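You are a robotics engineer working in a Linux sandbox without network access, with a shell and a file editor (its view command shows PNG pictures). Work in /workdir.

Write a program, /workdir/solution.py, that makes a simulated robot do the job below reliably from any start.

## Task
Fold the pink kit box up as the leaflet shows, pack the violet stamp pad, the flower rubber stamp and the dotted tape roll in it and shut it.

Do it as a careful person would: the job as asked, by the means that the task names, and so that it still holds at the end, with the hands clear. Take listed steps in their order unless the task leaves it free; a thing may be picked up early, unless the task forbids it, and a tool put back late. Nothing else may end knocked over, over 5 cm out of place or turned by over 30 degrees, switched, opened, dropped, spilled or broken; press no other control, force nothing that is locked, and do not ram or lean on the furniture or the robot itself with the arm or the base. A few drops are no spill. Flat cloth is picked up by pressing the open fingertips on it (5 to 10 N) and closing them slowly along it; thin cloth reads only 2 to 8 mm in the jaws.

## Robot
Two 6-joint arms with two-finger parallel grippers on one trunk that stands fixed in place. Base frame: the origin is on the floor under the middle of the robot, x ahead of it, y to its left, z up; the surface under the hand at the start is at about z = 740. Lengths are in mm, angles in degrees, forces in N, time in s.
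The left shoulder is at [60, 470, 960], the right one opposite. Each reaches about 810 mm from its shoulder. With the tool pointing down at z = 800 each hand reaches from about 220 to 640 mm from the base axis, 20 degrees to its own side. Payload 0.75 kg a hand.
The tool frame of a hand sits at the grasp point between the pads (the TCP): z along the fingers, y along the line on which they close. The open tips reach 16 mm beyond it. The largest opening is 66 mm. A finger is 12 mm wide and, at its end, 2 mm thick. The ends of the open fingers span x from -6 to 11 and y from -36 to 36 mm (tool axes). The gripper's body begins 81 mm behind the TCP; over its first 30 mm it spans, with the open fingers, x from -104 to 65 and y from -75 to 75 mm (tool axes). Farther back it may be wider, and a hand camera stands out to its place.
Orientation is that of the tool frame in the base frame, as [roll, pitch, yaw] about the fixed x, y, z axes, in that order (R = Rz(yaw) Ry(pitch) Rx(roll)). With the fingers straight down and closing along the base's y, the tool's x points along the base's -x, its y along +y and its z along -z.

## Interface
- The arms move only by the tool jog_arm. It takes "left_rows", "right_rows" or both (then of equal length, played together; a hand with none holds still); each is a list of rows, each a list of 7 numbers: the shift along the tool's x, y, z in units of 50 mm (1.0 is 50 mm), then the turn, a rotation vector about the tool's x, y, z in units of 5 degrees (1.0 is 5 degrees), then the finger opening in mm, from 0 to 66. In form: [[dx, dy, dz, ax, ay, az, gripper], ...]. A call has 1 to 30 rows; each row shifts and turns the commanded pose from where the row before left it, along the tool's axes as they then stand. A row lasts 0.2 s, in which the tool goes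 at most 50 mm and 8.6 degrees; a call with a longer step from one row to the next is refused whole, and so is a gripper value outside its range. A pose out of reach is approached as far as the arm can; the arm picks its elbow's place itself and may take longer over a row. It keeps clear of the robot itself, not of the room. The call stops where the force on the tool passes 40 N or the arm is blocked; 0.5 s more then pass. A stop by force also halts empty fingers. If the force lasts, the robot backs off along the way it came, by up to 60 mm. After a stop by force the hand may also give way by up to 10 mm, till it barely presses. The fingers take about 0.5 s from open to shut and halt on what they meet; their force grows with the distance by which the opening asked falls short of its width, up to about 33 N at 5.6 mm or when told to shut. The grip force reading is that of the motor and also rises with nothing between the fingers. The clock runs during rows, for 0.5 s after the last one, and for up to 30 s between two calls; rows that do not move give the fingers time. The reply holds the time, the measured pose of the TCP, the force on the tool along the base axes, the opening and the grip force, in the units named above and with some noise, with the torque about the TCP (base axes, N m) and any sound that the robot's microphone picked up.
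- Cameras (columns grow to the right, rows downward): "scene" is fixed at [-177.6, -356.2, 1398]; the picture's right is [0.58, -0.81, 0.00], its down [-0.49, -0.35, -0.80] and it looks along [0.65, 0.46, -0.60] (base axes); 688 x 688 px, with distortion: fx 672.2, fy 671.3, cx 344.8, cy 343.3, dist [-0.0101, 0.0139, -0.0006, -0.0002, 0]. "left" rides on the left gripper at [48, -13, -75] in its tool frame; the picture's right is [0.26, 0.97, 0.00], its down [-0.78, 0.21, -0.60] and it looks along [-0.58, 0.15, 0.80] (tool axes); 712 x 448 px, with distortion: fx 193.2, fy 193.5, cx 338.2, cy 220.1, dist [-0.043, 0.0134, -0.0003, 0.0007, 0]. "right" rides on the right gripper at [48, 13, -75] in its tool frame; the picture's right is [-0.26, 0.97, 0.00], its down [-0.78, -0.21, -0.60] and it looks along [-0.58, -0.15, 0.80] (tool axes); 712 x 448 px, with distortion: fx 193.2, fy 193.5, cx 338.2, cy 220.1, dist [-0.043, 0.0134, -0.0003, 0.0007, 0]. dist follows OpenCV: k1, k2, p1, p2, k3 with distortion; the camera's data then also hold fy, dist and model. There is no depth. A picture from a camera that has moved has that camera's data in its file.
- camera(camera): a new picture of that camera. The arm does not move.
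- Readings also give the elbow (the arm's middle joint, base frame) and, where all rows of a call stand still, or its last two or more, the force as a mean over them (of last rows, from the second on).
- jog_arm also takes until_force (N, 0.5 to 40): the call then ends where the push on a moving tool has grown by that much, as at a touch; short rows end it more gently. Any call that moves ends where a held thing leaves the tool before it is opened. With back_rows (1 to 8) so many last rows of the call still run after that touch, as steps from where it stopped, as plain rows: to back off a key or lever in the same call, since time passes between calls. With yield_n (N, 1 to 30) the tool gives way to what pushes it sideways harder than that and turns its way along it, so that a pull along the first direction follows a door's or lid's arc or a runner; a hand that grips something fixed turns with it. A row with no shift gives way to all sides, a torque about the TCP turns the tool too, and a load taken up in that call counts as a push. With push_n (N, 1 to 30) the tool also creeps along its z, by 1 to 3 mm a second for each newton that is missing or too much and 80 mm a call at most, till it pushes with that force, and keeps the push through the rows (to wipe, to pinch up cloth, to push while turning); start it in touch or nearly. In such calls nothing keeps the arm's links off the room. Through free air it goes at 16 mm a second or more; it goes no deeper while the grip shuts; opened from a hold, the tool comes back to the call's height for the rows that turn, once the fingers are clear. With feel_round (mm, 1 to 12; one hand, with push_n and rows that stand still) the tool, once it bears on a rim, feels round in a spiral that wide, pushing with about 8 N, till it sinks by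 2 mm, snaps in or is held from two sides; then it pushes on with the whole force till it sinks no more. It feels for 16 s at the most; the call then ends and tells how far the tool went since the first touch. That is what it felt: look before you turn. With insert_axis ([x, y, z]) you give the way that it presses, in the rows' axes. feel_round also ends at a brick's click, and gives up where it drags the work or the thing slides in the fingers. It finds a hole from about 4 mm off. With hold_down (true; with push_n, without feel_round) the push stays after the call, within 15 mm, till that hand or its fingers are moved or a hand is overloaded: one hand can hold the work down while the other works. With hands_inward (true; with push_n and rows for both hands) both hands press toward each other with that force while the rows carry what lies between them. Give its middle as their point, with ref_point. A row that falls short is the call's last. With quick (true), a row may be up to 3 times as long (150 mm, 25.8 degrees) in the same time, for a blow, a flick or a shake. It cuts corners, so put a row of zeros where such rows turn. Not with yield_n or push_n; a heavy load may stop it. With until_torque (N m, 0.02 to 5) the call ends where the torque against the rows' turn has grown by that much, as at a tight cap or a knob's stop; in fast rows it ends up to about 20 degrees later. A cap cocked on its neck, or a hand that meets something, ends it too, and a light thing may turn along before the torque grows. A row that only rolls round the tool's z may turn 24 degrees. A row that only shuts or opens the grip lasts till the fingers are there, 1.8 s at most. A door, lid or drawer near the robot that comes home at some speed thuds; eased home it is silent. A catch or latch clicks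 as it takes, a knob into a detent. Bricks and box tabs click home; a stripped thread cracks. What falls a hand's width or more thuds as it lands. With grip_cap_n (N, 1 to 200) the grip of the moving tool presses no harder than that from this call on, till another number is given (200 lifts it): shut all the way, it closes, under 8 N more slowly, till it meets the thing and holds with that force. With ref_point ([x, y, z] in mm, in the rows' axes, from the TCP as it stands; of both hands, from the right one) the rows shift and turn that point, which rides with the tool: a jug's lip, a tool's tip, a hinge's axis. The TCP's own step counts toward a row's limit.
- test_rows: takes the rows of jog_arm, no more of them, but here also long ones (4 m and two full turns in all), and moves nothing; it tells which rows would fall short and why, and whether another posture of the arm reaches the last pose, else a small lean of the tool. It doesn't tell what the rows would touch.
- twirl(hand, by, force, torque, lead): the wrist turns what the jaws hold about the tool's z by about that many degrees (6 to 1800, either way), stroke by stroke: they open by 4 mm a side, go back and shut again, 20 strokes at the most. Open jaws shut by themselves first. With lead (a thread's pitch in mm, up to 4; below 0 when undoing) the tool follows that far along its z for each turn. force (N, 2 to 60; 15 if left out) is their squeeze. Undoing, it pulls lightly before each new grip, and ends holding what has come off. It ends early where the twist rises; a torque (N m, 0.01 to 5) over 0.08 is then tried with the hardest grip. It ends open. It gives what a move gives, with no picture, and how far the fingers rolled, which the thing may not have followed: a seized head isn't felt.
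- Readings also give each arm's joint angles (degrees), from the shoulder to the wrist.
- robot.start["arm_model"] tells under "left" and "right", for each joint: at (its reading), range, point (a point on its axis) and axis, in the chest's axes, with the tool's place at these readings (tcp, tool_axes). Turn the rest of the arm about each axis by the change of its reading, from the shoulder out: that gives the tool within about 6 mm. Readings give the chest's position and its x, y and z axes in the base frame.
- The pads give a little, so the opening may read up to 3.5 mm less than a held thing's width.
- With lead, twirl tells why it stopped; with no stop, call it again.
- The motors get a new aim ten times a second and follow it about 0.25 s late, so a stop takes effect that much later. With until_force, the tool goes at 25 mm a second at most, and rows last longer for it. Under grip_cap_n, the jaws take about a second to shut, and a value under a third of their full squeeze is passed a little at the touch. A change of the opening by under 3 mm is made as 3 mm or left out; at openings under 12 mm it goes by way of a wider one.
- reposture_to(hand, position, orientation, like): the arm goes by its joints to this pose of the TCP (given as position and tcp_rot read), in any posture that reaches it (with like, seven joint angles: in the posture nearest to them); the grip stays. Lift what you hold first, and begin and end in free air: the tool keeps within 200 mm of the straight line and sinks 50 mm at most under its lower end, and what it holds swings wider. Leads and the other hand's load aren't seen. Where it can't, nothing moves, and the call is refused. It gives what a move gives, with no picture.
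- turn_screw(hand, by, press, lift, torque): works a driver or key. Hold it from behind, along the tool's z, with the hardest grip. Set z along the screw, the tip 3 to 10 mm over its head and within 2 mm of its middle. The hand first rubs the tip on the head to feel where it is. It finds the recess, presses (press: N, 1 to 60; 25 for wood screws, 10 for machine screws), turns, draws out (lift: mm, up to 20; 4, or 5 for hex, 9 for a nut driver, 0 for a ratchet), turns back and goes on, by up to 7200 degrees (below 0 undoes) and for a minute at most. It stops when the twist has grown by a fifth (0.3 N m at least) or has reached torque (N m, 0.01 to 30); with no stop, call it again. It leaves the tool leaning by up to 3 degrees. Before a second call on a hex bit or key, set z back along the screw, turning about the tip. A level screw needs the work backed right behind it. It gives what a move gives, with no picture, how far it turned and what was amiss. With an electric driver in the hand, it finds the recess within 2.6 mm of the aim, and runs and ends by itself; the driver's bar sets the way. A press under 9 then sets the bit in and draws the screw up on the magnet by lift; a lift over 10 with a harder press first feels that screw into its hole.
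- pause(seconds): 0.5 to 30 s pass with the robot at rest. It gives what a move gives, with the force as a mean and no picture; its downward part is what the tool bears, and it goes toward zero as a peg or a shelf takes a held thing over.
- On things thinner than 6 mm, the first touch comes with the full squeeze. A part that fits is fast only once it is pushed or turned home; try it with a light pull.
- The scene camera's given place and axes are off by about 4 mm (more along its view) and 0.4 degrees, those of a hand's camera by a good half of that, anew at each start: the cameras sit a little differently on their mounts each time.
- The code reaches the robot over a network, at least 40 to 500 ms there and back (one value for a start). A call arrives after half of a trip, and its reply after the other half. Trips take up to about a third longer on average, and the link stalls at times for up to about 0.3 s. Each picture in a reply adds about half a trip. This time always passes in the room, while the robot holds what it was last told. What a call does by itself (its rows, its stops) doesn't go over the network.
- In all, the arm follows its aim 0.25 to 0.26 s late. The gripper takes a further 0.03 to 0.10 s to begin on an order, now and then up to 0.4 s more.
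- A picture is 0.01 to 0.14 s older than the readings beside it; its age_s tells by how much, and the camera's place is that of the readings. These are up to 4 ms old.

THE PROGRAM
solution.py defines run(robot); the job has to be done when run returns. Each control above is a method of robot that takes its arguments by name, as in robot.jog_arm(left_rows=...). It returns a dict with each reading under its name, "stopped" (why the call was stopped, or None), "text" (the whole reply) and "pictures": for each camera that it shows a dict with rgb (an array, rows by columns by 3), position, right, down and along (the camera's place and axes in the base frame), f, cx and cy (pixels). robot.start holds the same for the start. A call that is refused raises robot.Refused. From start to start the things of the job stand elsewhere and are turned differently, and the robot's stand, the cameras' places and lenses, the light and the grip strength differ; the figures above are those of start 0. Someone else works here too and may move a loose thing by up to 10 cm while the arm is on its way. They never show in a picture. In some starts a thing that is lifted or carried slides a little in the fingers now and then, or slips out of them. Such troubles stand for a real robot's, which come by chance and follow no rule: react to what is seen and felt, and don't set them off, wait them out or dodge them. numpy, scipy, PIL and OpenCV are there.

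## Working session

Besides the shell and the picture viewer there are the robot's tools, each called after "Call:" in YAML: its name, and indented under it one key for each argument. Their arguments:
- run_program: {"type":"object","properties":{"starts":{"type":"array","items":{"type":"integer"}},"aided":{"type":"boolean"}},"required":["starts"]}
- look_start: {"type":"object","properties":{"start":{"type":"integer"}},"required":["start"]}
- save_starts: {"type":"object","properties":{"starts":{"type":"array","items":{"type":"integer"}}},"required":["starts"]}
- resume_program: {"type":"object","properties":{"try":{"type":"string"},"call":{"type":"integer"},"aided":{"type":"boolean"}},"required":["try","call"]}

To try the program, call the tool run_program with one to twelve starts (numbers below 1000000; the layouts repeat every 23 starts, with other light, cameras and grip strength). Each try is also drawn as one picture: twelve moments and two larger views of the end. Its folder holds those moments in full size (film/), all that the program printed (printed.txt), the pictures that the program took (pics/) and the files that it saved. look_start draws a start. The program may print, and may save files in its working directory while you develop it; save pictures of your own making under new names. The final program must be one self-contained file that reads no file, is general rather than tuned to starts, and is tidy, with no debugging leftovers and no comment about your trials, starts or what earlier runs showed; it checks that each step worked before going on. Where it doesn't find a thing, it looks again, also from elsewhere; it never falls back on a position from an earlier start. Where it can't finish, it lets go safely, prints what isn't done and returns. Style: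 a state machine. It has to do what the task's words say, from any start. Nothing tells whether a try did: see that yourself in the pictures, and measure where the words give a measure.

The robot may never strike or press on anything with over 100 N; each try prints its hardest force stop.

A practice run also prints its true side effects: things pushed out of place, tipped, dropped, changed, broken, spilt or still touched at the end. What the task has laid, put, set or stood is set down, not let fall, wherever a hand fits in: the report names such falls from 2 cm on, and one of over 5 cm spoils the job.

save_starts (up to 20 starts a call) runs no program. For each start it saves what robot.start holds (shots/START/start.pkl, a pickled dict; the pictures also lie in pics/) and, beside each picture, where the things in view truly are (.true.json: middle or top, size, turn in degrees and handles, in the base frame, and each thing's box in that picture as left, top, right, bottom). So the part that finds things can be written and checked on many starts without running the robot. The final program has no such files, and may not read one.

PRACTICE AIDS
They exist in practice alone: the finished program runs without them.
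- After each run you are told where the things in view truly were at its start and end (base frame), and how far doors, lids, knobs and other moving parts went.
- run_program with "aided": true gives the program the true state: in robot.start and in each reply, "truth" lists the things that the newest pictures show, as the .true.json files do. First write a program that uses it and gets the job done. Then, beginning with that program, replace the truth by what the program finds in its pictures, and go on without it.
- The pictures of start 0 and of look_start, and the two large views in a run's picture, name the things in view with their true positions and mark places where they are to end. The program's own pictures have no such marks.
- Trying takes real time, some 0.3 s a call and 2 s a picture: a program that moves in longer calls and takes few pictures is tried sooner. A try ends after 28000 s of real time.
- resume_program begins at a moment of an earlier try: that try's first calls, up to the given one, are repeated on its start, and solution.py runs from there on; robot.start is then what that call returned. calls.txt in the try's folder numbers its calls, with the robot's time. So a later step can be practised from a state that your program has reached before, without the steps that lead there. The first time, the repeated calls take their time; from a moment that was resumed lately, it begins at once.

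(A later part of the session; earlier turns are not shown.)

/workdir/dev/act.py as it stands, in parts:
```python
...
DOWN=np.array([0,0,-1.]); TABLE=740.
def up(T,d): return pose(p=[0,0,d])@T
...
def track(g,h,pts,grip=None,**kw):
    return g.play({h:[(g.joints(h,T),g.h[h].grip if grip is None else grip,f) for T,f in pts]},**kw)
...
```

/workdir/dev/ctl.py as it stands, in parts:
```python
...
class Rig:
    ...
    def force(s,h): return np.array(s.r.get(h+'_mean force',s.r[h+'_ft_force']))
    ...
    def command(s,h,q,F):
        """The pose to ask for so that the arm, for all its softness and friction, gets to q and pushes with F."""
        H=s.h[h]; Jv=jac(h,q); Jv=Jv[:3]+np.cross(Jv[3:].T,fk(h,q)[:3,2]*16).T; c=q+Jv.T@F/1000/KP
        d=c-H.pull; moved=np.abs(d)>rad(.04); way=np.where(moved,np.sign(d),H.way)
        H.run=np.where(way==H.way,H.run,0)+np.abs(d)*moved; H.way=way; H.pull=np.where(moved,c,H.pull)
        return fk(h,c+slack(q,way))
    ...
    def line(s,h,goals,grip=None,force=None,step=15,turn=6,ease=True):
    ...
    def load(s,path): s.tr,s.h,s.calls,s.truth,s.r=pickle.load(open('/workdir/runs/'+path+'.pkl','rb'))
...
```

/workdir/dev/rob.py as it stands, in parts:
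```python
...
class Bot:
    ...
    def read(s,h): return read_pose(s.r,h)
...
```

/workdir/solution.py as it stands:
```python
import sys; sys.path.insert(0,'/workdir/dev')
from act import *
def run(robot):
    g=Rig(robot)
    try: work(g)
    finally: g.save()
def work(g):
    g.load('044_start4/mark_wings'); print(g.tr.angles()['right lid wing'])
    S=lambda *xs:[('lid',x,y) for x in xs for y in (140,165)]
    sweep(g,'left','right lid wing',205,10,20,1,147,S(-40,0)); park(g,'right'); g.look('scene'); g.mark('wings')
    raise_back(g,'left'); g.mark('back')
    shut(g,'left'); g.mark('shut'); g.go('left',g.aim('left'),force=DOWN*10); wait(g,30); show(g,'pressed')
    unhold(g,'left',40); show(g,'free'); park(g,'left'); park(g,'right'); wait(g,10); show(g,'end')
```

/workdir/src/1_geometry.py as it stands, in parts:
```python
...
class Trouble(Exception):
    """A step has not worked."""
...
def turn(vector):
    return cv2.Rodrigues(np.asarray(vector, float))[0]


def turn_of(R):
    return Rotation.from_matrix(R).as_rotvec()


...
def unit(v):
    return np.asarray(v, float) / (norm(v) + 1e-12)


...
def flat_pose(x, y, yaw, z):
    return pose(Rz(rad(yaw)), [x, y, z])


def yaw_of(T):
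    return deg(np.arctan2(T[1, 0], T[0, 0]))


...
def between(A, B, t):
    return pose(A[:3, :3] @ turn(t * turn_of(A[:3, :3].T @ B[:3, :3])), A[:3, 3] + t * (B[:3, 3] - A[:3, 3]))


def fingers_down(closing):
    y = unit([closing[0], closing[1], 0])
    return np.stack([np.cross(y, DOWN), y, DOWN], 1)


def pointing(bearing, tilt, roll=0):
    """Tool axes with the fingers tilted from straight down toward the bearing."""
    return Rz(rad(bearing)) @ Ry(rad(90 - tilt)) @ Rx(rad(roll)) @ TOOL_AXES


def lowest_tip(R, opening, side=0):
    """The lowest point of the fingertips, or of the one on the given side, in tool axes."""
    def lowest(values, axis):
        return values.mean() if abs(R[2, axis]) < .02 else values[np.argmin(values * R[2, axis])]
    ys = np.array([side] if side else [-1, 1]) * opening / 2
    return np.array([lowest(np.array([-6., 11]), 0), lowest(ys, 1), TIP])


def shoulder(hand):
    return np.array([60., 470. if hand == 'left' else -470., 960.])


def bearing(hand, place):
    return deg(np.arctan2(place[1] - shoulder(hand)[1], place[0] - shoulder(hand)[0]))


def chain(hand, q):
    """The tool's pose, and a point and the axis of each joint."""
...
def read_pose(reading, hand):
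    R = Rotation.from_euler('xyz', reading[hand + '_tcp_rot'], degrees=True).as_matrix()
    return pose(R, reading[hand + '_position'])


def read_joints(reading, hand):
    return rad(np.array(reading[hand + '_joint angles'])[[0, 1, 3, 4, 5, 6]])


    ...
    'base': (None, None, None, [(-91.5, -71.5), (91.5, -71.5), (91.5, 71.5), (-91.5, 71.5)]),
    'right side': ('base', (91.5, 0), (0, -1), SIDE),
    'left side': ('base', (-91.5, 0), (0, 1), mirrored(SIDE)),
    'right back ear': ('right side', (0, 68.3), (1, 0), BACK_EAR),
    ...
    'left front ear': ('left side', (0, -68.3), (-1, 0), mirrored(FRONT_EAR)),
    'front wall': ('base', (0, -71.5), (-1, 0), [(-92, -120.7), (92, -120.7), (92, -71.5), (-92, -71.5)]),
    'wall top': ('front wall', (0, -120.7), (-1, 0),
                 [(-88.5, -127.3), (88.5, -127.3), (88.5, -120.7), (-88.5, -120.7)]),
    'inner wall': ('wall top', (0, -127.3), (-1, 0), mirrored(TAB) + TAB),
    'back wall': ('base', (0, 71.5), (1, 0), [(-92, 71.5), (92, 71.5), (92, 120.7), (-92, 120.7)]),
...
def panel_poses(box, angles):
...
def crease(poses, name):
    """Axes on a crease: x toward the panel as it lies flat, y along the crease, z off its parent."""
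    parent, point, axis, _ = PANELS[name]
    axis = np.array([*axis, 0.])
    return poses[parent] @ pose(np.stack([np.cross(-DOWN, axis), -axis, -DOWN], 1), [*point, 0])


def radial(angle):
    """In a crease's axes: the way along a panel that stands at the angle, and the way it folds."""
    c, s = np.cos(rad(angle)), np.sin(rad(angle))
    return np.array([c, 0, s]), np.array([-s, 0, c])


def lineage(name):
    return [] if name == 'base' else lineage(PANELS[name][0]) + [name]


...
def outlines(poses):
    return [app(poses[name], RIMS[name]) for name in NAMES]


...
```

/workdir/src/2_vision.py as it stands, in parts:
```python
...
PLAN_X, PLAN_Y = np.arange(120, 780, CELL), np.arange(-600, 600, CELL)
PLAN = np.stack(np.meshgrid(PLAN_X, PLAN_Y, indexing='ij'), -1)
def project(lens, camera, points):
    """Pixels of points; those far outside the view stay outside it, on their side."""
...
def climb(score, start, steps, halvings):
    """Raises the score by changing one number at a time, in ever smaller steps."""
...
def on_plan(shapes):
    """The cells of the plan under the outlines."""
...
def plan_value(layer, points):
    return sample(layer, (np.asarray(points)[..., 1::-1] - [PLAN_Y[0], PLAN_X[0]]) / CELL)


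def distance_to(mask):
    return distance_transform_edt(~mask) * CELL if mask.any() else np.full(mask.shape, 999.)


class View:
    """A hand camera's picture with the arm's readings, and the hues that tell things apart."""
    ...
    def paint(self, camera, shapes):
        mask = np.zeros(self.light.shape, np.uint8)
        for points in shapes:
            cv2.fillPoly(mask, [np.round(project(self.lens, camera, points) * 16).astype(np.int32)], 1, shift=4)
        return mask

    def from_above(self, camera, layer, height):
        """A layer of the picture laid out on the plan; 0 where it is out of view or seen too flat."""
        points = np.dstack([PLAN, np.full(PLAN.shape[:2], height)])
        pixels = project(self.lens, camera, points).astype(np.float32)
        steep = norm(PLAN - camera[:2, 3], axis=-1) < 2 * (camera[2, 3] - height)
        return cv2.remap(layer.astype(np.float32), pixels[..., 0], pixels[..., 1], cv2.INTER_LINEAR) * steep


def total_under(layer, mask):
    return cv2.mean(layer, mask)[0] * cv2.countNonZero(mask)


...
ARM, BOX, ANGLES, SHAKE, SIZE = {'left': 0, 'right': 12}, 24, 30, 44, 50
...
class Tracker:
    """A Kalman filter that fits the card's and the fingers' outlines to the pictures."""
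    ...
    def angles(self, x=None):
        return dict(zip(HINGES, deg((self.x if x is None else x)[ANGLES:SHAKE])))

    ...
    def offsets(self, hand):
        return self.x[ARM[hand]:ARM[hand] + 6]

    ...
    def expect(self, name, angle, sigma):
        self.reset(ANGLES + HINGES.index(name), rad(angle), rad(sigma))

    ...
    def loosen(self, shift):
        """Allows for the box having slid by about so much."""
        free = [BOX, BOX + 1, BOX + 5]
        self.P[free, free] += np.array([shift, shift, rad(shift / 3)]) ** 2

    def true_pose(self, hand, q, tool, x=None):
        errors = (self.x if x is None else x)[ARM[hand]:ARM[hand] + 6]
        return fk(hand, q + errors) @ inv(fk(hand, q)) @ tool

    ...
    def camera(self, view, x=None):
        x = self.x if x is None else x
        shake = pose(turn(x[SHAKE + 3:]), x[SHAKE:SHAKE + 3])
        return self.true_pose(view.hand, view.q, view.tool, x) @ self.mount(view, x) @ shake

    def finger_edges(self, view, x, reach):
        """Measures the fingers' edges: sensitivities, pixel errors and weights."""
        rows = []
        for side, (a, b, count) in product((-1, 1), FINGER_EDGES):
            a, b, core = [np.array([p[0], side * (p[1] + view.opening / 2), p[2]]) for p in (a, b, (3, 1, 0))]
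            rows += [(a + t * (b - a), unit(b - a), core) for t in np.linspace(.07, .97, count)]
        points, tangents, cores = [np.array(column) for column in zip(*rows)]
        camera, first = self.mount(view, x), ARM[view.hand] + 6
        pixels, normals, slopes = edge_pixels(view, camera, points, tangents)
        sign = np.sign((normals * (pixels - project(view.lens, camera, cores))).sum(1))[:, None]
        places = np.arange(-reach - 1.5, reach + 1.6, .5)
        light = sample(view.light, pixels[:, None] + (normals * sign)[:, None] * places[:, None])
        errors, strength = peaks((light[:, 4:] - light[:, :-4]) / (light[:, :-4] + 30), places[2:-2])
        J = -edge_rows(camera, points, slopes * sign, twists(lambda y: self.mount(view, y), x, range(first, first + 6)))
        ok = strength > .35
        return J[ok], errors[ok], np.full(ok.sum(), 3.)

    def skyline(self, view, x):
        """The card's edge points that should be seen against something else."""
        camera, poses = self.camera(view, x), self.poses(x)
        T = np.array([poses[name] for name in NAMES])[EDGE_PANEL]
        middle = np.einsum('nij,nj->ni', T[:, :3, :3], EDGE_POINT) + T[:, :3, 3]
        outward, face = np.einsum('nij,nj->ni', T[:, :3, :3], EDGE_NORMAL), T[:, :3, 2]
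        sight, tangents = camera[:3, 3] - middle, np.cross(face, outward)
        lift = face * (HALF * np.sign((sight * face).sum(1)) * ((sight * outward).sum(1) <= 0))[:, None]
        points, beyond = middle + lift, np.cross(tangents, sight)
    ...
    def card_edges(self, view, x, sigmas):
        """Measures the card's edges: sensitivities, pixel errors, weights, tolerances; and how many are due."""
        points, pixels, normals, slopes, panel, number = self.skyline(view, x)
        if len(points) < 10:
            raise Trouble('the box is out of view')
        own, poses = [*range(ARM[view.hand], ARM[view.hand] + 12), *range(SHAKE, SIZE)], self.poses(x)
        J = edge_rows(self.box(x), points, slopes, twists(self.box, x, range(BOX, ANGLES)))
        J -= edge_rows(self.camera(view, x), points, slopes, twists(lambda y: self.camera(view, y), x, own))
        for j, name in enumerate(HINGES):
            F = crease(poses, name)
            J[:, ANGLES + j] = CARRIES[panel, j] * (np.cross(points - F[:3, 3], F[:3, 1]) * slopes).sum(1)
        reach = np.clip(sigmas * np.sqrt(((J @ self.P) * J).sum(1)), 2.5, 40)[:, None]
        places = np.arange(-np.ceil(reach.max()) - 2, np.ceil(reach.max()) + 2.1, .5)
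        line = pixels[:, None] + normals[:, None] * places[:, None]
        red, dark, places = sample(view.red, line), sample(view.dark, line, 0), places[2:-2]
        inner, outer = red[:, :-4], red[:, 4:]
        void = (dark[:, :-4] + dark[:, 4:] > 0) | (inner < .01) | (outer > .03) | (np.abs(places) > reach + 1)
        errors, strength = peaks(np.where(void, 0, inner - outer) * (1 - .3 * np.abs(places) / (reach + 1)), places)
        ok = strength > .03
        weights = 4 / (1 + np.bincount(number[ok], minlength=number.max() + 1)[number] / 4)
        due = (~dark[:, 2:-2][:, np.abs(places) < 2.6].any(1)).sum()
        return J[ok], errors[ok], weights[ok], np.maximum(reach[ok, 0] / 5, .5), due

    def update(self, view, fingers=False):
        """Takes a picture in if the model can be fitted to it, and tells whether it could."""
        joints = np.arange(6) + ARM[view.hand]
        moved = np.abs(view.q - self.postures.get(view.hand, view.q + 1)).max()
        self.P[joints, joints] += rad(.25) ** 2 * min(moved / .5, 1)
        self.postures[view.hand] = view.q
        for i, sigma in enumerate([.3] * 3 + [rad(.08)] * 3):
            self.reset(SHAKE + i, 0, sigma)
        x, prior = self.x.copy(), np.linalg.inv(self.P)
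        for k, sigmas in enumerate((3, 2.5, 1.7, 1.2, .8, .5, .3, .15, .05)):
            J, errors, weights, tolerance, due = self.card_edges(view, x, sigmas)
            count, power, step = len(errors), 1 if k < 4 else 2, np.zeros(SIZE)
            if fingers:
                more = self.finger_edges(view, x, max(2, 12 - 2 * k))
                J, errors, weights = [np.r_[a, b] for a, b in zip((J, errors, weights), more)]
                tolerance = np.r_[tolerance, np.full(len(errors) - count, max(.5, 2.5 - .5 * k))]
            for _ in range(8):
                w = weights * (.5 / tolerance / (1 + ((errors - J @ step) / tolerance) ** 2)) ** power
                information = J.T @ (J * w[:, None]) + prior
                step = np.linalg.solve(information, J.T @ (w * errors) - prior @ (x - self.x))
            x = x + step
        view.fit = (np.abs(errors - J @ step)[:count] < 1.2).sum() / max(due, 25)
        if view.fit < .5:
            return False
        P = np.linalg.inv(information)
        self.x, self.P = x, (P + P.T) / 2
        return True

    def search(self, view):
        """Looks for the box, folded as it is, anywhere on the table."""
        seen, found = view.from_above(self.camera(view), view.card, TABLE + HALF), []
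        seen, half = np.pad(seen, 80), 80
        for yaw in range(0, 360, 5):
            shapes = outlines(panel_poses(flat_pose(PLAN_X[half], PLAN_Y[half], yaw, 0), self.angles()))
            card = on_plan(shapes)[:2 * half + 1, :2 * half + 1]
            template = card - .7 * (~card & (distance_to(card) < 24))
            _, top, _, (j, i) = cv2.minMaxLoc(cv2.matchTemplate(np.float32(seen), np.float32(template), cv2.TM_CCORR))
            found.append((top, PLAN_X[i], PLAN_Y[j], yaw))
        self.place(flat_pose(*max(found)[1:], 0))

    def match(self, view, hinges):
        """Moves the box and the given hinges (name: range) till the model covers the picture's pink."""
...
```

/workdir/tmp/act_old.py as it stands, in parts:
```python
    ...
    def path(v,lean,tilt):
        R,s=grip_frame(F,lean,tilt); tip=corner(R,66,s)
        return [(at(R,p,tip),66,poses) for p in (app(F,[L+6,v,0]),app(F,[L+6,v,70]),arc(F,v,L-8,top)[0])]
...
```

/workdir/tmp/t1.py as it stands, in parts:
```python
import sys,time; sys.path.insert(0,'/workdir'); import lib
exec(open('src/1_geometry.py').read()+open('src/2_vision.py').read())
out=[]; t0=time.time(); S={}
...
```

```bash
cd /workdir/src; python3 - <<'E'
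s=open('2_vision.py').read()
a=s.index("        x, prior = self.x.copy(), np.linalg.inv(self.P)"); b=s.index("    def search")
s=s[:a]+'''        x = self.x
        for _ in range(3):
            x, information, view.fit = self.fit(view, x, fingers)
            if view.fit > .85:
                break
        if view.fit < .5:
            return False
        P = np.linalg.inv(information)
        self.x, self.P = x, (P + P.T) / 2
        return True

    def fit(self, view, x, fingers):
        """A robust fit from x on, in ever narrower searches; also gives the share of the edges that it meets."""
        prior = np.linalg.inv(self.P)
        for k, sigmas in enumerate((3, 2.5, 1.7, 1.2, .8, .5, .3, .15, .05)):
            J, errors, weights, tolerance, due = self.card_edges(view, x, sigmas)
            count, power, step = len(errors), 1 if k < 4 else 2, np.zeros(SIZE)
            if fingers:
                more = self.finger_edges(view, x, max(2, 12 - 2 * k))
                J, errors, weights = [np.r_[a, b] for a, b in zip((J, errors, weights), more)]
                tolerance = np.r_[tolerance, np.full(len(errors) - count, max(.5, 2.5 - .5 * k))]
            for _ in range(8):
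                w = weights * (.5 / tolerance / (1 + ((errors - J @ step) / tolerance) ** 2)) ** power
                information = J.T @ (J * w[:, None]) + prior
                step = np.linalg.solve(information, J.T @ (w * errors) - prior @ (x - self.x))
            x = x + step
        return x, information, (np.abs(errors - J @ step)[:count] < 1.2).sum() / max(due, 25)

'''+s[b:]
s=s.replace("""        if len(points) < 10:
            raise Trouble('the box is out of view')
""","""        if len(points) < 10:
            return np.zeros((0, SIZE)), ZERO[:0], ZERO[:0], ZERO[:0], 0
""")
s+='''# ---------------------------------------------------------------- the table and the things to pack

class Table:
    """A plan of the table top: how far it goes, and where other things stand on it."""

    def __init__(self, tracker, views):
        card = on_plan(outlines(tracker.poses()))
        ring = ~card & (distance_to(card) < 30)
        layers = [[view.from_above(tracker.camera(view), layer * (1 - view.dark), TABLE)
                   for layer in (1, view.red, view.warm, view.light / view.level)] for view in views]
        seen, red, warm, light = np.moveaxis(np.array(layers), 1, 0)
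        seen = seen > .99
        self.hue = np.median(red[seen & ring]), np.median(warm[seen & ring])
        bare = (seen & self.is_bare(red, warm)).any(0) | card
        bare = cv2.morphologyEx(bare.astype(np.uint8), cv2.MORPH_OPEN, np.ones((3, 3)))
        parts = cv2.connectedComponents(bare, connectivity=4)[1]
        hull = cv2.convexHull(np.argwhere(parts == np.median(parts[card]))[:, ::-1].astype(np.int32))
        self.top = cv2.fillConvexPoly(np.zeros_like(bare), hull, 1) > 0
        self.taken = cv2.morphologyEx(np.uint8(self.top & (bare == 0)), cv2.MORPH_OPEN, np.ones((3, 3))) > 0
        self.edge = np.median(PLAN_X[self.top[:, np.abs(PLAN_Y - 50) < 200].argmax(0)])
        white = (seen & (np.abs(red - .01) < .025) & (np.abs(warm - .03) < .04) & (light > .8)).any(0)
        white &= (bare == 0) & (PLAN[..., 0] > self.edge + 150) & (distance_to(self.top) < 60)
        self.to_leaflet = distance_to(cv2.morphologyEx(np.uint8(white), cv2.MORPH_OPEN, np.ones((8, 8))) > 0)

    def is_bare(self, red, warm):
        return (np.abs(red - self.hue[0]) < .028) & (np.abs(warm - self.hue[1]) < .035)


def is_violet(view):
    return (view.warm < -.05) & (view.red > .01)


def is_yellow(view):
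    return (view.warm > .165) & (view.red > .03)


def is_wood(view):
    return (view.warm > .06) & (view.warm <= .165) & (view.red > .025)


class Item:
    """A thing to pack: its size as it lies, its place and turn, and its place in the box."""

    def __init__(self, name, size, is_colour, slot, is_round=False):
        self.name, self.is_colour, self.slot = name, is_colour, slot
        self.flat_size = self.size = size
        self.is_round, self.place = is_round, None

    def pose(self):
        return flat_pose(*self.place, TABLE)

    def corners(self, place=None, size=None):
        length, width, height = size or self.size
        if self.is_round and length == width:
            rim = [(length / 2 * np.cos(a), width / 2 * np.sin(a)) for a in np.arange(16) * np.pi / 8]
        else:
            rim = [(x * length / 2, y * width / 2) for x, y in ((1, 1), (-1, 1), (-1, -1), (1, -1))]
        T = flat_pose(*(self.place if place is None else place), TABLE)
        return app(T, [(x, y, z) for z in (0, height) for x, y in rim])

    def footprint(self):
        corners = self.corners()
        return corners[:len(corners) // 2]

    def radius(self):
        return norm(self.footprint()[0, :2] - self.place[:2])

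    def find(self, view, camera, table, region):
        """Looks for the item in a region of the plan. Gives how well it was seen, its place and its size."""
        own = self.is_colour(view)
        others = (is_violet(view) | is_yellow(view) | is_wood(view)) & ~own
        ground = (view.card > .5) & ~own | table.is_bare(view.red, view.warm)
        votes = np.float32(own) - ground - (others if self.is_colour is is_wood else 0)
        blob = cv2.blur(view.from_above(camera, np.float32(own) - .5 * others, TABLE + 15), (11, 11)) * region
        blob *= cv2.blur(view.from_above(camera, ground, TABLE + 15), (27, 27)) > .3
        if blob.max() < .15:
            return 0, None, None

        def cover(place, size, layer=votes):
            hull = cv2.convexHull(np.float32(project(view.lens, camera, self.corners(place, size))))
            mask = cv2.fillConvexPoly(np.zeros(own.shape, np.uint8), np.int32(np.round(hull * 16)), 1, shift=4)
            return total_under(layer, mask)
        length, width, height = self.flat_size
        xy, fits = PLAN[np.unravel_index(blob.argmax(), blob.shape)], []
        for size, weight in (self.flat_size, 1), ((length, height, width), .85):
            for yaw in (0, 45, 90, 135):
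                place, score = climb(lambda p: cover(p, size), [*xy, yaw], [6, 6, 16], 5)
                fits.append((score * weight, tuple(place), size))
        _, place, size = max(fits)
        pixels = project(view.lens, camera, self.corners(place, size))
        whole = (pixels > 0).all() and (pixels < own.shape[::-1]).all()
        share = cover(place, size) / (cover(place, size, np.ones_like(votes)) + 1)
        return share * (1 if whole else .5), np.array(place), size


def kit_items():
    return [Item('stamp pad', (70, 46, 17), is_violet, (0, 3)),
            Item('rubber stamp', (42, 42, 19), is_wood, (-54, 3)),
            Item('tape roll', (45, 45, 18), is_yellow, (55, 3), is_round=True)]


'''
open('2_vision.py','w').write(s)
E
cat > 3_rig.py <<'E'
# ---------------------------------------------------------------- driving the soft arms

STIFFNESS = np.array([73, 276, 260, 62, 100, 60.])      # of the joints, N m per radian
PARK = {'left': pose(pointing(-20, 0), [280, 400, 1020]), 'right': pose(pointing(20, 0), [280, -400, 1020])}
FULL_GRIP = 200


def lead(q, way):
    """How far the command has to lead joints that move the given ways, for friction and sag."""
    out = UPPER_ARM[0] * np.cos(q[1]) + UPPER_ARM[1] * np.sin(q[1])
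    friction = np.array([.22, .36 + .0017 * abs(out), .48, .13, .13, .13])
    return rad(friction * way + [0, -.1 - .0007 * out, -.07, 0, 0, 0])


class Arm:
    """What an arm was last told: the commanded pose, and the joints, grip and push that were meant."""

    def __init__(self, hand, reading):
        self.hand, self.grip = hand, float(np.clip(reading[hand + '_gripper_width'], 0, 66))
        self.start_over(reading)

    def start_over(self, reading):
        self.command, self.goal, self.push = read_pose(reading, self.hand), self.joints(reading), ZERO
        self.pull, self.way, self.run = self.goal, np.zeros(6), np.zeros(6)

    def joints(self, reading):
        coarse, fine = read_joints(reading, self.hand), ik(self.hand, read_pose(reading, self.hand))
        return fine if fine is not None and np.abs(fine - coarse).max() < .005 else coarse

    def command_for(self, q, push):
        """The pose to ask for so that the arm gets to q and its fingertips push with the given force."""
        T, points, axes = chain(self.hand, q)
        pull = q + np.cross(axes, app(T, [0, 0, 16]) - points) @ push / 1000 / STIFFNESS
        moved = np.abs(pull - self.pull) > rad(.04)
        way = np.where(moved, np.sign(pull - self.pull), self.way)
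        self.run = np.where(way == self.way, self.run, 0) + np.abs(pull - self.pull) * moved
        self.way, self.pull = way, np.where(moved, pull, self.pull)
        return fk(self.hand, pull + lead(q, way))

    def learn(self, reading):
        """After a move through free air: puts the joints' miss down to our record of the command."""
        miss = self.goal - self.joints(reading)
        if np.abs(miss[[3, 5]]).max() > rad(.8):
            miss[[3, 5]] = miss[[3, 5]].sum() / 2 * np.cos(self.goal[4])
        miss = .8 * np.where(self.run > rad(.1), miss, 0)
        self.command = self.command @ inv(fk(self.hand, self.goal)) @ fk(self.hand, self.goal - miss)
        self.pull = self.pull - miss


class Rig:
    """The robot and all that is known of the scene. Poses here are true ones, not the arms' readings."""

    def __init__(self, robot):
        self.robot, self.reading, self.tracker = robot, robot.start, Tracker()
        self.arms = {hand: Arm(hand, robot.start) for hand in HANDS}
        self.gains = {hand: np.ones(3) for hand in HANDS}
        self.table, self.items = None, kit_items()
        self.clicks = 0
        self.keeps = .6             # the share of a bend that a crease keeps

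    def now(self, hand):
        return self.tracker.true_pose(hand, read_joints(self.reading, hand), read_pose(self.reading, hand))

    def aim(self, hand):
        return fk(hand, self.arms[hand].goal + self.tracker.offsets(hand))

    def miss(self, hand):
        return app(self.now(hand), PAD) - app(self.aim(hand), PAD)

    def opening(self, hand):
        return self.reading[hand + '_gripper_width']

    def pressing(self, hand):
        return self.arms[hand].push.any()

    def angle(self, name):
        return self.tracker.angles()[name]

    def joints(self, hand, T):
        q = ik(hand, T)
        if q is None or q[4] < rad(6):
            raise Trouble(f'a place is out of the {hand} hand\'s reach')
        return q - self.tracker.offsets(hand)

    def play(self, tracks, free=False, restarts=4, **options):
        """Runs tracks (hand: rows of joints, grip and push) of the same length together."""
        steps, last = [], {hand: self.arms[hand].command for hand in tracks}
        for i in range(len(next(iter(tracks.values())))):
            new = {hand: self.arms[hand].command_for(track[i][0], track[i][2]) for hand, track in tracks.items()}
            moves = [inv(last[hand]) @ new[hand] for hand in tracks]
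            parts = 1 + int(max(max(norm(D[:3, 3]) / 49, deg(norm(turn_of(D[:3, :3]))) / 8.4) for D in moves))
            steps += [(i, {hand: between(last[hand], new[hand], (j + 1) / parts) for hand in tracks})
                      for j in range(parts)]
            last = new
        for first in range(0, len(steps), 30):
            batch, rows = steps[first:first + 30], {hand + '_rows': [] for hand in tracks}
            for (i, step), hand in product(batch, tracks):
                arm = self.arms[hand]
                D = inv(arm.command) @ step[hand]
                arm.command, (arm.goal, arm.grip, arm.push) = step[hand], tracks[hand][i]
                rows[hand + '_rows'].append(np.r_[D[:3, 3] / 50, deg(turn_of(D[:3, :3])) / 5, arm.grip].tolist())
            self.take(self.robot.jog_arm(**rows, **options))
            why = self.reading['stopped']
            if why:                 # a stop puts both arms' commands where the hands are
                held = {hand: (arm.goal, arm.grip, arm.push) for hand, arm in self.arms.items() if self.pressing(hand)}
                for arm in self.arms.values():
                    arm.start_over(self.reading)
                if 'left the tool' not in why or not restarts:
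                    raise Trouble('a move was stopped')
                row = re.search(r'row (\d+)', why)
                i = batch[min(int(row.group(1)), len(batch)) - 1 if row else -1][0]
                rest = {hand: track[i:] for hand, track in tracks.items()}
                still = {hand: [row] * len(next(iter(rest.values()))) for hand, row in held.items()}
                return self.play({**still, **rest}, free, restarts - 1, **options)
        for hand in tracks:
            if norm(self.miss(hand)) > 35:
                raise Trouble(f'the {hand} hand is held back')
            if free and not self.pressing(hand):
                self.arms[hand].learn(self.reading)

    def take(self, reading):
        self.reading = reading
        self.clicks += sum(line.count('click') for line in reading['text'].splitlines() if line.startswith('heard'))

    def follow(self, hand, path, **options):
        """Runs a path: rows of pose, grip and push."""
        self.play({hand: [(self.joints(hand, T), grip, push) for T, grip, push in path]}, **options)

    def go(self, hand, *goals, grip=None, push=ZERO, step=15, **options):
        """Goes in straight lines through the poses, easing into the last."""
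        poses, A = [], self.aim(hand)
        for k, B in enumerate(goals):
            length = norm(A[:3, 3] - B[:3, 3])
            n = int(np.ceil(max(length / step, deg(norm(turn_of(A[:3, :3].T @ B[:3, :3]))) / 6, 1)))
            shares = list(np.arange(1, n + 1) / n)
            if k == len(goals) - 1 and length / n > 5:
                shares.insert(-1, 1 - .3 / n)
            poses += [between(A, B, t) for t in shares]
            A = B
        self.follow(hand, [(T, self.arms[hand].grip if grip is None else grip, push) for T in poses], **options)

    def jaws(self, hand, grip, rows=3, cap=FULL_GRIP):
        self.follow(hand, [(self.aim(hand), grip, ZERO)] * rows, grip_cap_n=cap)

    def swing(self, hand, T, grip=None):
        """A track to the pose that is straight in the joints."""
        arm, q = self.arms[hand], self.joints(hand, T)
        n = max(1, int(np.ceil((np.abs(q - arm.goal) / rad([3, 3, 3, 6, 6, 7])).max())))
        return [(arm.goal + (q - arm.goal) * t / n, arm.grip if grip is None else grip, ZERO)
                for t in [*range(1, n), n - .4, n - .1, n]]

    def settle(self, hand, tries=2):
        arm = self.arms[hand]
        for _ in range(tries):
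            if norm(self.miss(hand)) > .7:
                arm.pull, arm.run = arm.joints(self.reading), np.zeros(6)
                self.play({hand: [(arm.goal, arm.grip, arm.push)]}, free=True)

    def wait(self, seconds):
        self.take(self.robot.pause(seconds=seconds))

    def snap(self, hand):
        return View(hand, self.robot.camera(camera=hand)['pictures'][hand], self.reading, self.gains[hand])

    def see(self, hand, slide=1.5):
        """Corrects the box's place from where the hand is."""
        self.tracker.loosen(slide)
        if not self.tracker.update(self.snap(hand)):
            raise Trouble('the box is not as it was')


# ---------------------------------------------------------------- choosing poses

def hand_balls(hand, opening):
    """Balls (x, y, z, radius) that fill the hand's body and then its fingers, in tool axes."""
    camera = -15 if hand == 'left' else 15
    balls = [(x, y, z, 12) for x in (-13, 18) for y in (-63, -32, 0, 32, 63) for z in (-93, -105)]
    balls += [(55, camera, -86, 15), (38, camera, -98, 10)] + [(0, 0, z, 32) for z in (-135, -165, -200)]
    balls += [(x, y, z, 15) for x in (-45, -68, -89) for y in (-11, 11) for z in (-107, -127)]
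    finger = ((-11, 17, -45, 12), (9, 17, -45, 12), (0, 20, -68, 14), (-5, 11, -20, 8), (7, 11, -20, 8))
    balls += [(x, side * (opening / 2 + y), z, r) for side in (-1, 1) for x, y, z, r in finger]
    return np.array(balls, float)


def arm_balls(hand, q, opening):
    """Balls that fill the hand and the forearm; the last 15 are the fingers' and the forearm's."""
    (T, points, _), balls = chain(hand, q), hand_balls(hand, opening)
    forearm = [[*(points[3] + t * (points[2] - points[3])), 36] for t in (.15, .35, .55, .8, 1)]
    return np.r_[np.c_[app(T, balls[:, :3]), balls[:, 3]], forearm]


def arm_now(rig, hand):
    return arm_balls(hand, read_joints(rig.reading, hand) + rig.tracker.offsets(hand), rig.opening(hand))


def swept(rig, hand, path):
    return np.concatenate([arm_balls(hand, rig.joints(hand, T) + rig.tracker.offsets(hand), opening)
                           for T, opening, *_ in path])


def gap(A, B):
    return (norm(A[:, None, :3] - B[None, :, :3], axis=2) - A[:, None, 3] - B[None, :, 3]).min()


def card_gap(poses, balls):
    gaps = []
    for name, T in poses.items():
        p = app(inv(T), balls[:, :3])
        beyond = np.maximum(np.maximum(RIMS[name].min(0) - p, p - RIMS[name].max(0)), 0)
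        gaps.append((norm(beyond, axis=1) - balls[:, 3]).min() - HALF)
    return min(gaps)


def room_gap(rig, balls):
    """The least distance to the table, the robot's stand and the leaflet, which leans away."""
    x, z, r = balls[:, 0], balls[:, 2], balls[:, 3]
    gaps = np.minimum(z - TABLE, np.hypot(np.maximum(x - 178, 0), np.maximum(z - 835, 0)))
    if rig.table:
        gaps = np.minimum(gaps, plan_value(rig.table.to_leaflet, balls[:, :2]) + .25 * (z - TABLE))
    return (gaps - r).min()


def comfort(q):
    """1 or more well away from the joints' limits and a straight wrist or elbow; 0 at the least that works."""
    d = deg(q)
    return min((d[4] - 13) / 14, (122 - d[4]) / 10, (d[2] - 28) / 22, (170 - d[2]) / 10, (68 - d[1]) / 8,
               (125 - abs(d[3])) / 25, (168 - abs(d[5])) / 15)


def rate(rig, hand, path, avoid=None, fingers_clear=False):
    """Rates rows of pose, opening and panels to keep off (or None): about 1 if easy, under 0 if not to be done."""
    marks = []
    for T, opening, panels in path:
        q = ik(hand, T)
        if q is None:
            return -9
        marks.append(comfort(q - rig.tracker.offsets(hand) * [1, 1, 1, 0, 1, 0]))
        if marks[-1] < 0:
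            return marks[-1] - 1
        balls = arm_balls(hand, q, opening)
        marks.append((room_gap(rig, balls) - 1) / 8)
        if panels:
            marks.append((card_gap(panels, balls if fingers_clear else balls[:-15]) - 3) / 12)
        if avoid is not None:
            marks.append((gap(balls, avoid) - 4) / 20)
    return min(min(marks), 1) + .02 * min(np.mean(marks), 3)


def choose(options, rating, cost, purpose):
    """The option with the best rating less its cost."""
    best, top, mark = None, -np.inf, -9
    for option in sorted(options, key=lambda o: cost(*o)):
        if 1.06 - cost(*option) <= top:
            break
        value = rating(*option)
        if value - cost(*option) > top:
            best, top, mark = option, value - cost(*option), value
    if mark < -.6:
        raise Trouble('there is no way to ' + purpose)
    return best


# ---------------------------------------------------------------- plain moves and looks

def above_all(rig, T):
    """The pose, raised if need be to the height at which a hand travels."""
    top = max(points[:, 2].max() for points in outlines(rig.tracker.poses()))
    return up(T, max(0, max(850, top + 50) - T[2, 3]))


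def rise(rig, hand):
    high = above_all(rig, rig.aim(hand))
    if high[2, 3] > rig.aim(hand)[2, 3] + 1:
        rig.go(hand, high, step=25)


def park(rig, *hands):
    for hand in hands:
        if norm(rig.aim(hand)[:3, 3] - PARK[hand][:3, 3]) > 40:
            rise(rig, hand)
            rig.play({hand: rig.swing(hand, PARK[hand])}, free=True)


def travel(rig, hand, T, grip):
    """Goes over the top of the box to the pose; an idle other hand makes way."""
    rise(rig, hand)
    high, other = above_all(rig, T), arm_now(rig, OTHER[hand])
    way = [q + rig.tracker.offsets(hand) for q, _, _ in rig.swing(hand, high) + rig.swing(hand, T)[-1:]]
    if not rig.pressing(OTHER[hand]) and min(gap(arm_balls(hand, q, 66), other) for q in way) < 60:
        park(rig, OTHER[hand])
    rig.play({hand: rig.swing(hand, high, grip)}, free=True)
    if high[2, 3] > T[2, 3] + 1:
        rig.go(hand, T, step=25, free=True)


def touch(rig, hand, R, place, tip, force):
    """Comes down on the place until the tip stalls, and presses; gives how much higher the tip stands."""
    goal = at(R, place, tip)
    rig.go(hand, up(goal, 3), step=6)
    height = app(rig.now(hand), tip)[2] - place[2]
    for depth in np.arange(1, -10, -2.):
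        rig.go(hand, up(goal, depth))
        before, height = height, app(rig.now(hand), tip)[2] - place[2]
        if before - height < .7 and height - depth > 1.2:
            rig.go(hand, up(goal, height), push=DOWN * force)
            return height
    raise Trouble('a fingertip found nothing to press on')


def hold(rig, hand, spots, path, panels=None):
    """Presses the box down on one of the spots (panel, x, y), clear of the other hand's path."""
    avoid, poses, grip = swept(rig, OTHER[hand], path), rig.tracker.poses(), 12

    def contact(k, toward, tilt, roll):
        R = pointing(toward, tilt) @ Rz(rad(roll))
        return R, app(poses[spots[k][0]], [*spots[k][1:], HALF]), lowest_tip(R, grip)

    def rating(*option):
        T = at(*contact(*option))
        return rate(rig, hand, [(T, grip, panels or poses), (T, grip, poses), (up(T, 60), grip, None)], avoid)
    bearings = np.arange(0, 121, 30) * (-1 if hand == 'left' else 1)
    option = choose(product(range(len(spots)), bearings, (10, 20, 30, 40), (0, 180)), rating,
                    lambda k, toward, tilt, roll: tilt / 300 + k / 100, 'hold the box down')
    travel(rig, hand, up(at(*contact(*option)), 12), grip)
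    touch(rig, hand, *contact(*option), 24)


def unhold(rig, hand, height=20):
    T = rig.aim(hand)
    rig.go(hand, T)
    rig.go(hand, up(T, height), step=8)


def look_down(rig, hand, target, across, distance):
    """A picture of the target from above, with its long side along the given direction."""
    b, poses = rad(bearing(hand, target)), rig.tracker.poses()
    avoid = arm_now(rig, OTHER[hand]) if rig.pressing(OTHER[hand]) else None

    def vantage(tilt, flip, twist, farther):
        R = turn(rad(tilt) * np.array([np.sin(b), -np.cos(b), 0])) @ fingers_down(Rz(rad(flip + twist)) @ across)
        return at(R, target, np.array([48, 0, -75]) + (distance + farther) * np.array([-.14, 0, .99]))
    option = choose(product((0, 10, 20, 30, 40), (0, 180), (0, -25, 25), (0, 40, 80, -40)),
                    lambda *o: rate(rig, hand, [(up(vantage(*o), dz), 66, poses) for dz in (0, -15)], avoid, True),
                    lambda tilt, flip, twist, farther: tilt / 120 + abs(twist) / 150 + abs(farther) / 250, 'look')
    travel(rig, hand, vantage(*option), 66)
    return rig.snap(hand)


def inspect(rig, hand, spot, axis, distance, hinges=None):
    """Looks down on a spot of the blank, finds the box again and measures the hinges (name: range)."""
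    tracker, hinges = rig.tracker, hinges or {}
    for attempt in range(3):
        box = tracker.box()
        view = look_down(rig, hand, app(box, [*spot, 0]), box[:3, axis], distance + 50 * attempt)
        before = tracker.x.copy(), tracker.P.copy()
        tracker.match(view, hinges)
        if tracker.update(view):
            return view
        tracker.x, tracker.P = before
        if attempt and not rig.pressing(OTHER[hand]):
            find_box(rig, hand, hinges)
    raise Trouble('the box does not look as it should')


def find_box(rig, hand, hinges=None, fingers=False):
    """Searches the table for the box, from one place after another."""
    tracker = rig.tracker
    x, y = np.clip(tracker.box()[:2, 3], [350, -100], [450, 150])
    for dx, dy in (0, 40), (70, 0), (-60, 0), (0, -100), (0, 150):
        view = look_down(rig, hand, np.array([x + dx, y + dy, TABLE]), [0, 1, 0], 350)
        before = tracker.x.copy(), tracker.P.copy()
        tracker.search(view)
        tracker.match(view, hinges or {})
        tracker.loosen(10)
        if tracker.update(view, fingers) and view.fit > .65:
            return view
        tracker.x, tracker.P = before
    raise Trouble('the box is not to be found')


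E
```

```text
(no output)
```

```bash
cd /workdir/src; cat > 4_fold.py <<'E'
# ---------------------------------------------------------------- folding

def across(F, lean, tilt, side):
    """Tool axes that close across a crease, leant out over the flat panel and tilted along the crease."""
    return F[:3, :3] @ Ry(rad(lean)) @ Rx(-rad(tilt)) @ fingers_down([side, 0])


def has_card(rig, hand):
    return 1.2 < rig.opening(hand) < 4.8


def pry(rig, hand, name, inset, along, side, top=24):
    """Bends a flat panel off the table far enough for a fingertip to get under its edge."""
    for less, shift, cap in (0, 0, 9), (0, 6, 9), (3, -6, 10), (0, 0, 10), (3, 6, 11), (5, -6, 9):
        if pry_once(rig, hand, name, inset - less * (inset > 10), along + shift, side, top, cap):
            rig.tracker.expect(name, 14, 4)
            return
        rig.tracker.expect(name, 3, 4)
    raise Trouble(f'the {name} does not come off the table')


def pry_once(rig, hand, name, inset, along, side, top, cap):
    """One fingertip presses just inside the crease, the other takes the edge gently, and the hand rocks inward."""
    depth, press = DEPTH[name], 24
    opening = depth + inset + 4
    level = deg(2 * HALF / opening) + .2

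    def rocked(lean, height, shut=True):
        a = rad(max(-lean, 0))
        span = inset * np.cos(a) + np.sqrt(depth ** 2 - (inset * np.sin(a)) ** 2) if shut else opening
        return across(F, lean, 0, side), app(F, [-inset, along, HALF + height]), PAD - [0, side * span / 2, 0]

    def rock(leans, forces, **options):
        rig.follow(hand, [(at(*rocked(a, height)), depth - 8, DOWN * f) for a, f in zip(leans, forces)], **options)

    def has_edge():
        return rig.reading[hand + '_gripper_force'] > 3.5 and rig.opening(hand) > depth - 3
    F = rig.tracker.crease(name)
    travel(rig, hand, at(*rocked(level, 14, False)), opening)
    rig.see(hand, 5)
    F = rig.tracker.crease(name)
    rig.go(hand, at(*rocked(level, 7, False)), free=True)
    rig.settle(hand)
    height, lean = touch(rig, hand, *rocked(level, 0, False), press), 0
    rock([level] * 7 + list(np.linspace(level, -.5, 16)), [press] * 23, grip_cap_n=cap)
    for leans in np.array_split(np.arange(-1.5, -top - .1, -1.4), 3):
        if has_edge():
            rock(leans, [press] * len(leans))
            lean = leans[-1]
    worked = has_edge()
    if worked:
        rig.wait(6)
    rock(lean * np.linspace(1, .5, 5), press * np.array([.8, .6, .4, .3, .2]))
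    rig.follow(hand, [(up(rig.aim(hand), z), opening, ZERO) for z in (1, 3, 6, 9, 14, 25, 36, 40)],
               grip_cap_n=FULL_GRIP)
    return worked


def sweep(rig, hand, name, along, lean, tilt, side, top, spots):
    """One fingertip gets under the panel's edge and carries it over to the top angle, where it takes its set."""
    depth = DEPTH[name]

    def finger(x, z):
        R = across(F, lean, tilt, side)
        return at(R, app(F, [x, along, z]), lowest_tip(R, 66, side))

    def behind(angle, out=0):
        overlap = np.interp(angle, [min(first, 49), 50, 90], [np.clip(depth * np.sin(rad(first)) - 3, 1, 11), 11, 14])
        u, t = radial(angle)
        x, _, z = depth * u - HALF * t - overlap * radial(max(angle, 84.3 - lean))[0]
        return finger(x + out, z)
    F, first = rig.tracker.crease(name), rig.angle(name)
    hold(rig, OTHER[hand], spots, [(behind(a), 66) for a in np.linspace(first, top, 5)],
         panel_poses(rig.tracker.box(), {**rig.tracker.angles(), name: top}))
    x, _, z = depth * radial(first)[0]
    travel(rig, hand, finger(x + 13, z + 18), 66)
    rig.see(hand)
    F, first = rig.tracker.crease(name), max(rig.angle(name), 8)
    x, _, z = depth * radial(first)[0]
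    rig.go(hand, finger(x + 13, max(z, 16)), finger(x + 13, max(z - 13, 3)), step=8, free=True)
    path = [(behind(first, out), 66, ZERO) for out in (9, 5, 2, 0)]
    for angle in [*np.arange(first + 3, top - 2, 4.), top]:
        u, t = radial(angle)
        push = 4 * t * min((angle - first + 10) / 35, 1) - 5 * u * np.clip((75 - angle) / 30, 0, 1)
        path.append((behind(angle), 66, F[:3, :3] @ push))
    rig.follow(hand, path)
    rig.tracker.expect(name, rig.keeps * top, 6)
    rig.wait(30)
    rig.follow(hand, [(behind(a), 66, ZERO) for a in np.arange(top - 5, rig.keeps * top - 25, -8.)])
    rig.go(hand, up(rig.aim(hand), 60), step=20)
    park(rig, hand)
    unhold(rig, OTHER[hand])
    park(rig, OTHER[hand])


def twist_ear(rig, hand, name, side, top, spots):
    """Takes an ear of a standing side wall between the pads and turns it inward."""
    wall = PANELS[name][0]

    def grasp(angle, wall_angle=86):
        F = crease(panel_poses(rig.tracker.box(), {wall: wall_angle}), name)
        u, t = radial(angle)
        return at(fingers_down(F[:3, :3] @ t * side), app(F, 39 * u + [0, np.sign(F[2, 1]) * 126, 0]), PAD)
    hold(rig, OTHER[hand], spots, [(grasp(a), 3) for a in np.linspace(0, top, 7)])
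    travel(rig, hand, up(grasp(rig.angle(name), rig.angle(wall)), 30), 24)
    rig.see(hand)
    first, leaning = rig.angle(name), rig.angle(wall)
    rig.go(hand, grasp(first, leaning), step=8, free=True)
    rig.jaws(hand, 0)
    if not has_card(rig, hand):
        raise Trouble(f'the fingers missed the {name}')
    rig.follow(hand, [(grasp(a, np.interp(a, [first, first + 30], [leaning, 86])), 0, ZERO)
                      for a in np.linspace(first, top, 27)[1:]])
    rig.tracker.expect(name, rig.keeps * top - 3, 6)
    if not has_card(rig, hand):
        raise Trouble(f'the {name} slipped from the fingers')
    rig.wait(30)
    rig.follow(hand, [(grasp(a), 0, ZERO) for a in np.arange(top - 6, 85, -7.)])
    rig.jaws(hand, 20, rows=2)
    rig.go(hand, up(rig.aim(hand), 40))
    park(rig, hand)
    unhold(rig, OTHER[hand])
    park(rig, OTHER[hand])


def clasp(rig, hand, path):
    """Holds a side wall upright between the pads and presses the box on the table by it."""
    def grasp(wall, y, tilt, side, out=0, height=0):
        F = rig.tracker.crease(wall)
        way = F[:3, 1] @ rig.tracker.box()[:3, 1]
        return at(across(F, 0, tilt * way, side), app(F, [out, y * way, 12 + height]), PAD)
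    avoid = swept(rig, OTHER[hand], path)
    option = choose(product(('left side', 'right side'), (20, 30), (-40, -30, -20, 20, 30, 40), (1, -1)),
                    lambda *o: rate(rig, hand, [(grasp(*o), 3, None), (grasp(*o, 0, 60), 30, None)], avoid),
                    lambda wall, y, tilt, side: y / 200, 'hold a side wall')
    travel(rig, hand, grasp(*option, 5, 55), 34)
    rig.see(hand)
    rig.go(hand, grasp(*option, 5), step=10, free=True)
    rig.go(hand, grasp(*option, 1), grasp(*option), grasp(*option), grip=0, grip_cap_n=FULL_GRIP)
    if not has_card(rig, hand):
        raise Trouble('the fingers missed the side wall')
    rig.go(hand, rig.aim(hand), push=DOWN * 18)


def roll_path(F, side=-1, over=12):
    """The outer finger raises the front wall; the inner one then curls the wall top and inner wall over and down."""
    path = []
    for s in np.arange(39) / 16:
        front, top, inner = [np.interp(s, [0, .3, 1, 2, 3], angles) for angles in
                             ([0, 17, 90, 90, 90], [over, over + 15, over + 13, 90, 90], [0, 9, 4, 12, 90])]
        total, lean = front + top + inner, np.interp(s, [0, .4, 1, 2, 2.7, 3], [42, 42, 24, 15, 3, 0])
        u, t = radial(total)
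        overlap = np.interp(total, [over, 45], [min(54 * np.sin(rad(over)) - 3, 9), 13])
        p = WALL * radial(front)[0] + 6.6 * radial(front + top)[0] + 47.5 * u - HALF * t
        p -= overlap * radial(max(total, 114 - lean))[0]
        opening = np.interp(s, [0, .6, 1.2, 2], [0, 0, 52, 47]) if s <= 2 else (HALF + 1 - p[0]) / np.cos(rad(lean))
        tip = PAD - [0, side * (opening / 2 + np.interp(total, [150, 190], [2.5, 0])), 0]
        push = t * np.interp(s, [0, 1, 1.4, 3], [1, 3, 5, 6]) - 4 * u * np.clip((70 - total) / 30, 0, 1)
        push[0] *= s <= 2
        path.append((at(across(F, lean, 0, side), app(F, p), tip), opening, F[:3, :3] @ push))
    return path


def roll_front(rig, hand):
    path = roll_path(rig.tracker.crease('front wall'))
    clasp(rig, OTHER[hand], path[::4])
    out = pose(p=rig.tracker.crease('front wall')[:3, 0] * 12)
    travel(rig, hand, up(out @ path[0][0], 30), 0)
    rig.see(hand)
    path = roll_path(rig.tracker.crease('front wall'))
    rig.go(hand, out @ path[0][0], step=8, free=True)
    rig.follow(hand, path, grip_cap_n=18)


def lock_front(rig, hand, side=-1):
    """Pinches the inner wall against the front wall, then presses on the wall top till the tabs click."""
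    F = rig.tracker.crease('front wall')
    R = across(F, 0, 0, side)

    def pinch(opening, height, grip, force=0):
        return at(R, app(F, [HALF, 0, height]), PAD + [0, side * opening / 2, 0]), grip, DOWN * force
    rig.follow(hand, [pinch(w, z, w) for w, z in ((37, 20), (35, 16), (32, 12), (28, 8), (25, 7))])
    for _ in range(3):
        opening = rig.opening(hand)
        rig.follow(hand, [pinch(opening + (10 - opening) * t, 7 + 6 * t, 0)
                          for t in np.clip(np.arange(-2, 13) / 10, 0, 1)], grip_cap_n=FULL_GRIP)
        rig.follow(hand, [pinch(10, z, 0, f) for z, f in ((12, 0), (11, 0), (10, 2), (9, 4), (9, 6), (9, 8), (9, 8))])
        if rig.opening(hand) < 10.5:
            break
    if not 6 < rig.opening(hand) < 12:
        raise Trouble('the inner wall is not down')
    for name, angle in ('front wall', 90), ('wall top', 87), ('inner wall', 92):
        rig.tracker.expect(name, angle, 1)
    rig.follow(hand, [pinch(10, 9, grip) for grip in (0, 26, 26)])
    rig.go(hand, up(rig.aim(hand), 58))
    for along in 0, 45, -45:
        if rig.clicks < 2:
            place = app(F, [-3.5, along, WALL + 3])
            rig.go(hand, *[at(R, place + [0, 0, 12], PAD)] * 2, grip=0, free=True)
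            touch(rig, hand, R, place, PAD, 20)
            unhold(rig, hand)
    park(rig, hand)
    rig.go(OTHER[hand], rig.aim(OTHER[hand]))
    rig.jaws(OTHER[hand], 30, rows=2)
    rig.go(OTHER[hand], up(rig.aim(OTHER[hand]), 55))
    park(rig, OTHER[hand])


def lid_path(F, *stops):
    """A fingertip behind the lid's far edge takes back wall and lid through the given pairs of angles."""
    stops = np.array(stops, float)
    lengths, path = np.r_[0, np.cumsum(np.abs(np.diff(stops, axis=0)).sum(1))], []
    for s in np.linspace(0, lengths[-1], int(lengths[-1] / 4) + 2):
        back, lid = np.interp(s, lengths, stops[:, 0]), np.interp(s, lengths, stops[:, 1])
        u, t = radial(back + lid)
        lean = np.interp(back + lid, [10, 45, 120, 180], [38, 50, 40, 35])
        overlap = np.interp(back + lid, [5, 15, 50, 110], [10, 22, 22, 28])
        R = F[:3, :3] @ Ry(rad(lean)) @ fingers_down([0, 1])
        p = WALL * radial(back)[0] + LID * u - HALF * t - overlap * radial(max(back + lid, 108 - lean))[0]
        corner = max((-6, 11), key=lambda x: x * (F[:3, :3] @ t) @ R[:, 0])
        push = F[:3, :3] @ t * np.interp(back + lid, [20, 90, 180], [.5, 1.5, 2])
        path.append((at(R, app(F, p), [corner, 0, TIP]), 20, push))
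    return path


def get_behind_lid(rig, hand):
    """Brings the fingertip to the start of a lid path and gives the angles at which that begins."""
    F, first = rig.tracker.crease('back wall'), (rig.angle('back wall'), rig.angle('lid'))
    start = pose(p=F[:3, 0] * 30) @ lid_path(F, first, first)[0][0]
    travel(rig, hand, up(start, 30), 20)
    rig.go(hand, start, free=True)
    return first


def push_lid(rig, hand, *stops):
    """Follows a lid path a few degrees at a time, and gives up if the lid is blocked."""
    path = lid_path(rig.tracker.crease('back wall'), *stops)
    for first in range(0, len(path), 5):
        rig.follow(hand, path[first:first + 5])
        if rig.miss(hand)[2] > 7 and sum(stops[-1]) > 120:
            raise Trouble('the lid is blocked')


def lift_lid(rig, hand):
    """Takes the near wing lightly and lifts the lid by it, so that it stays off the table."""
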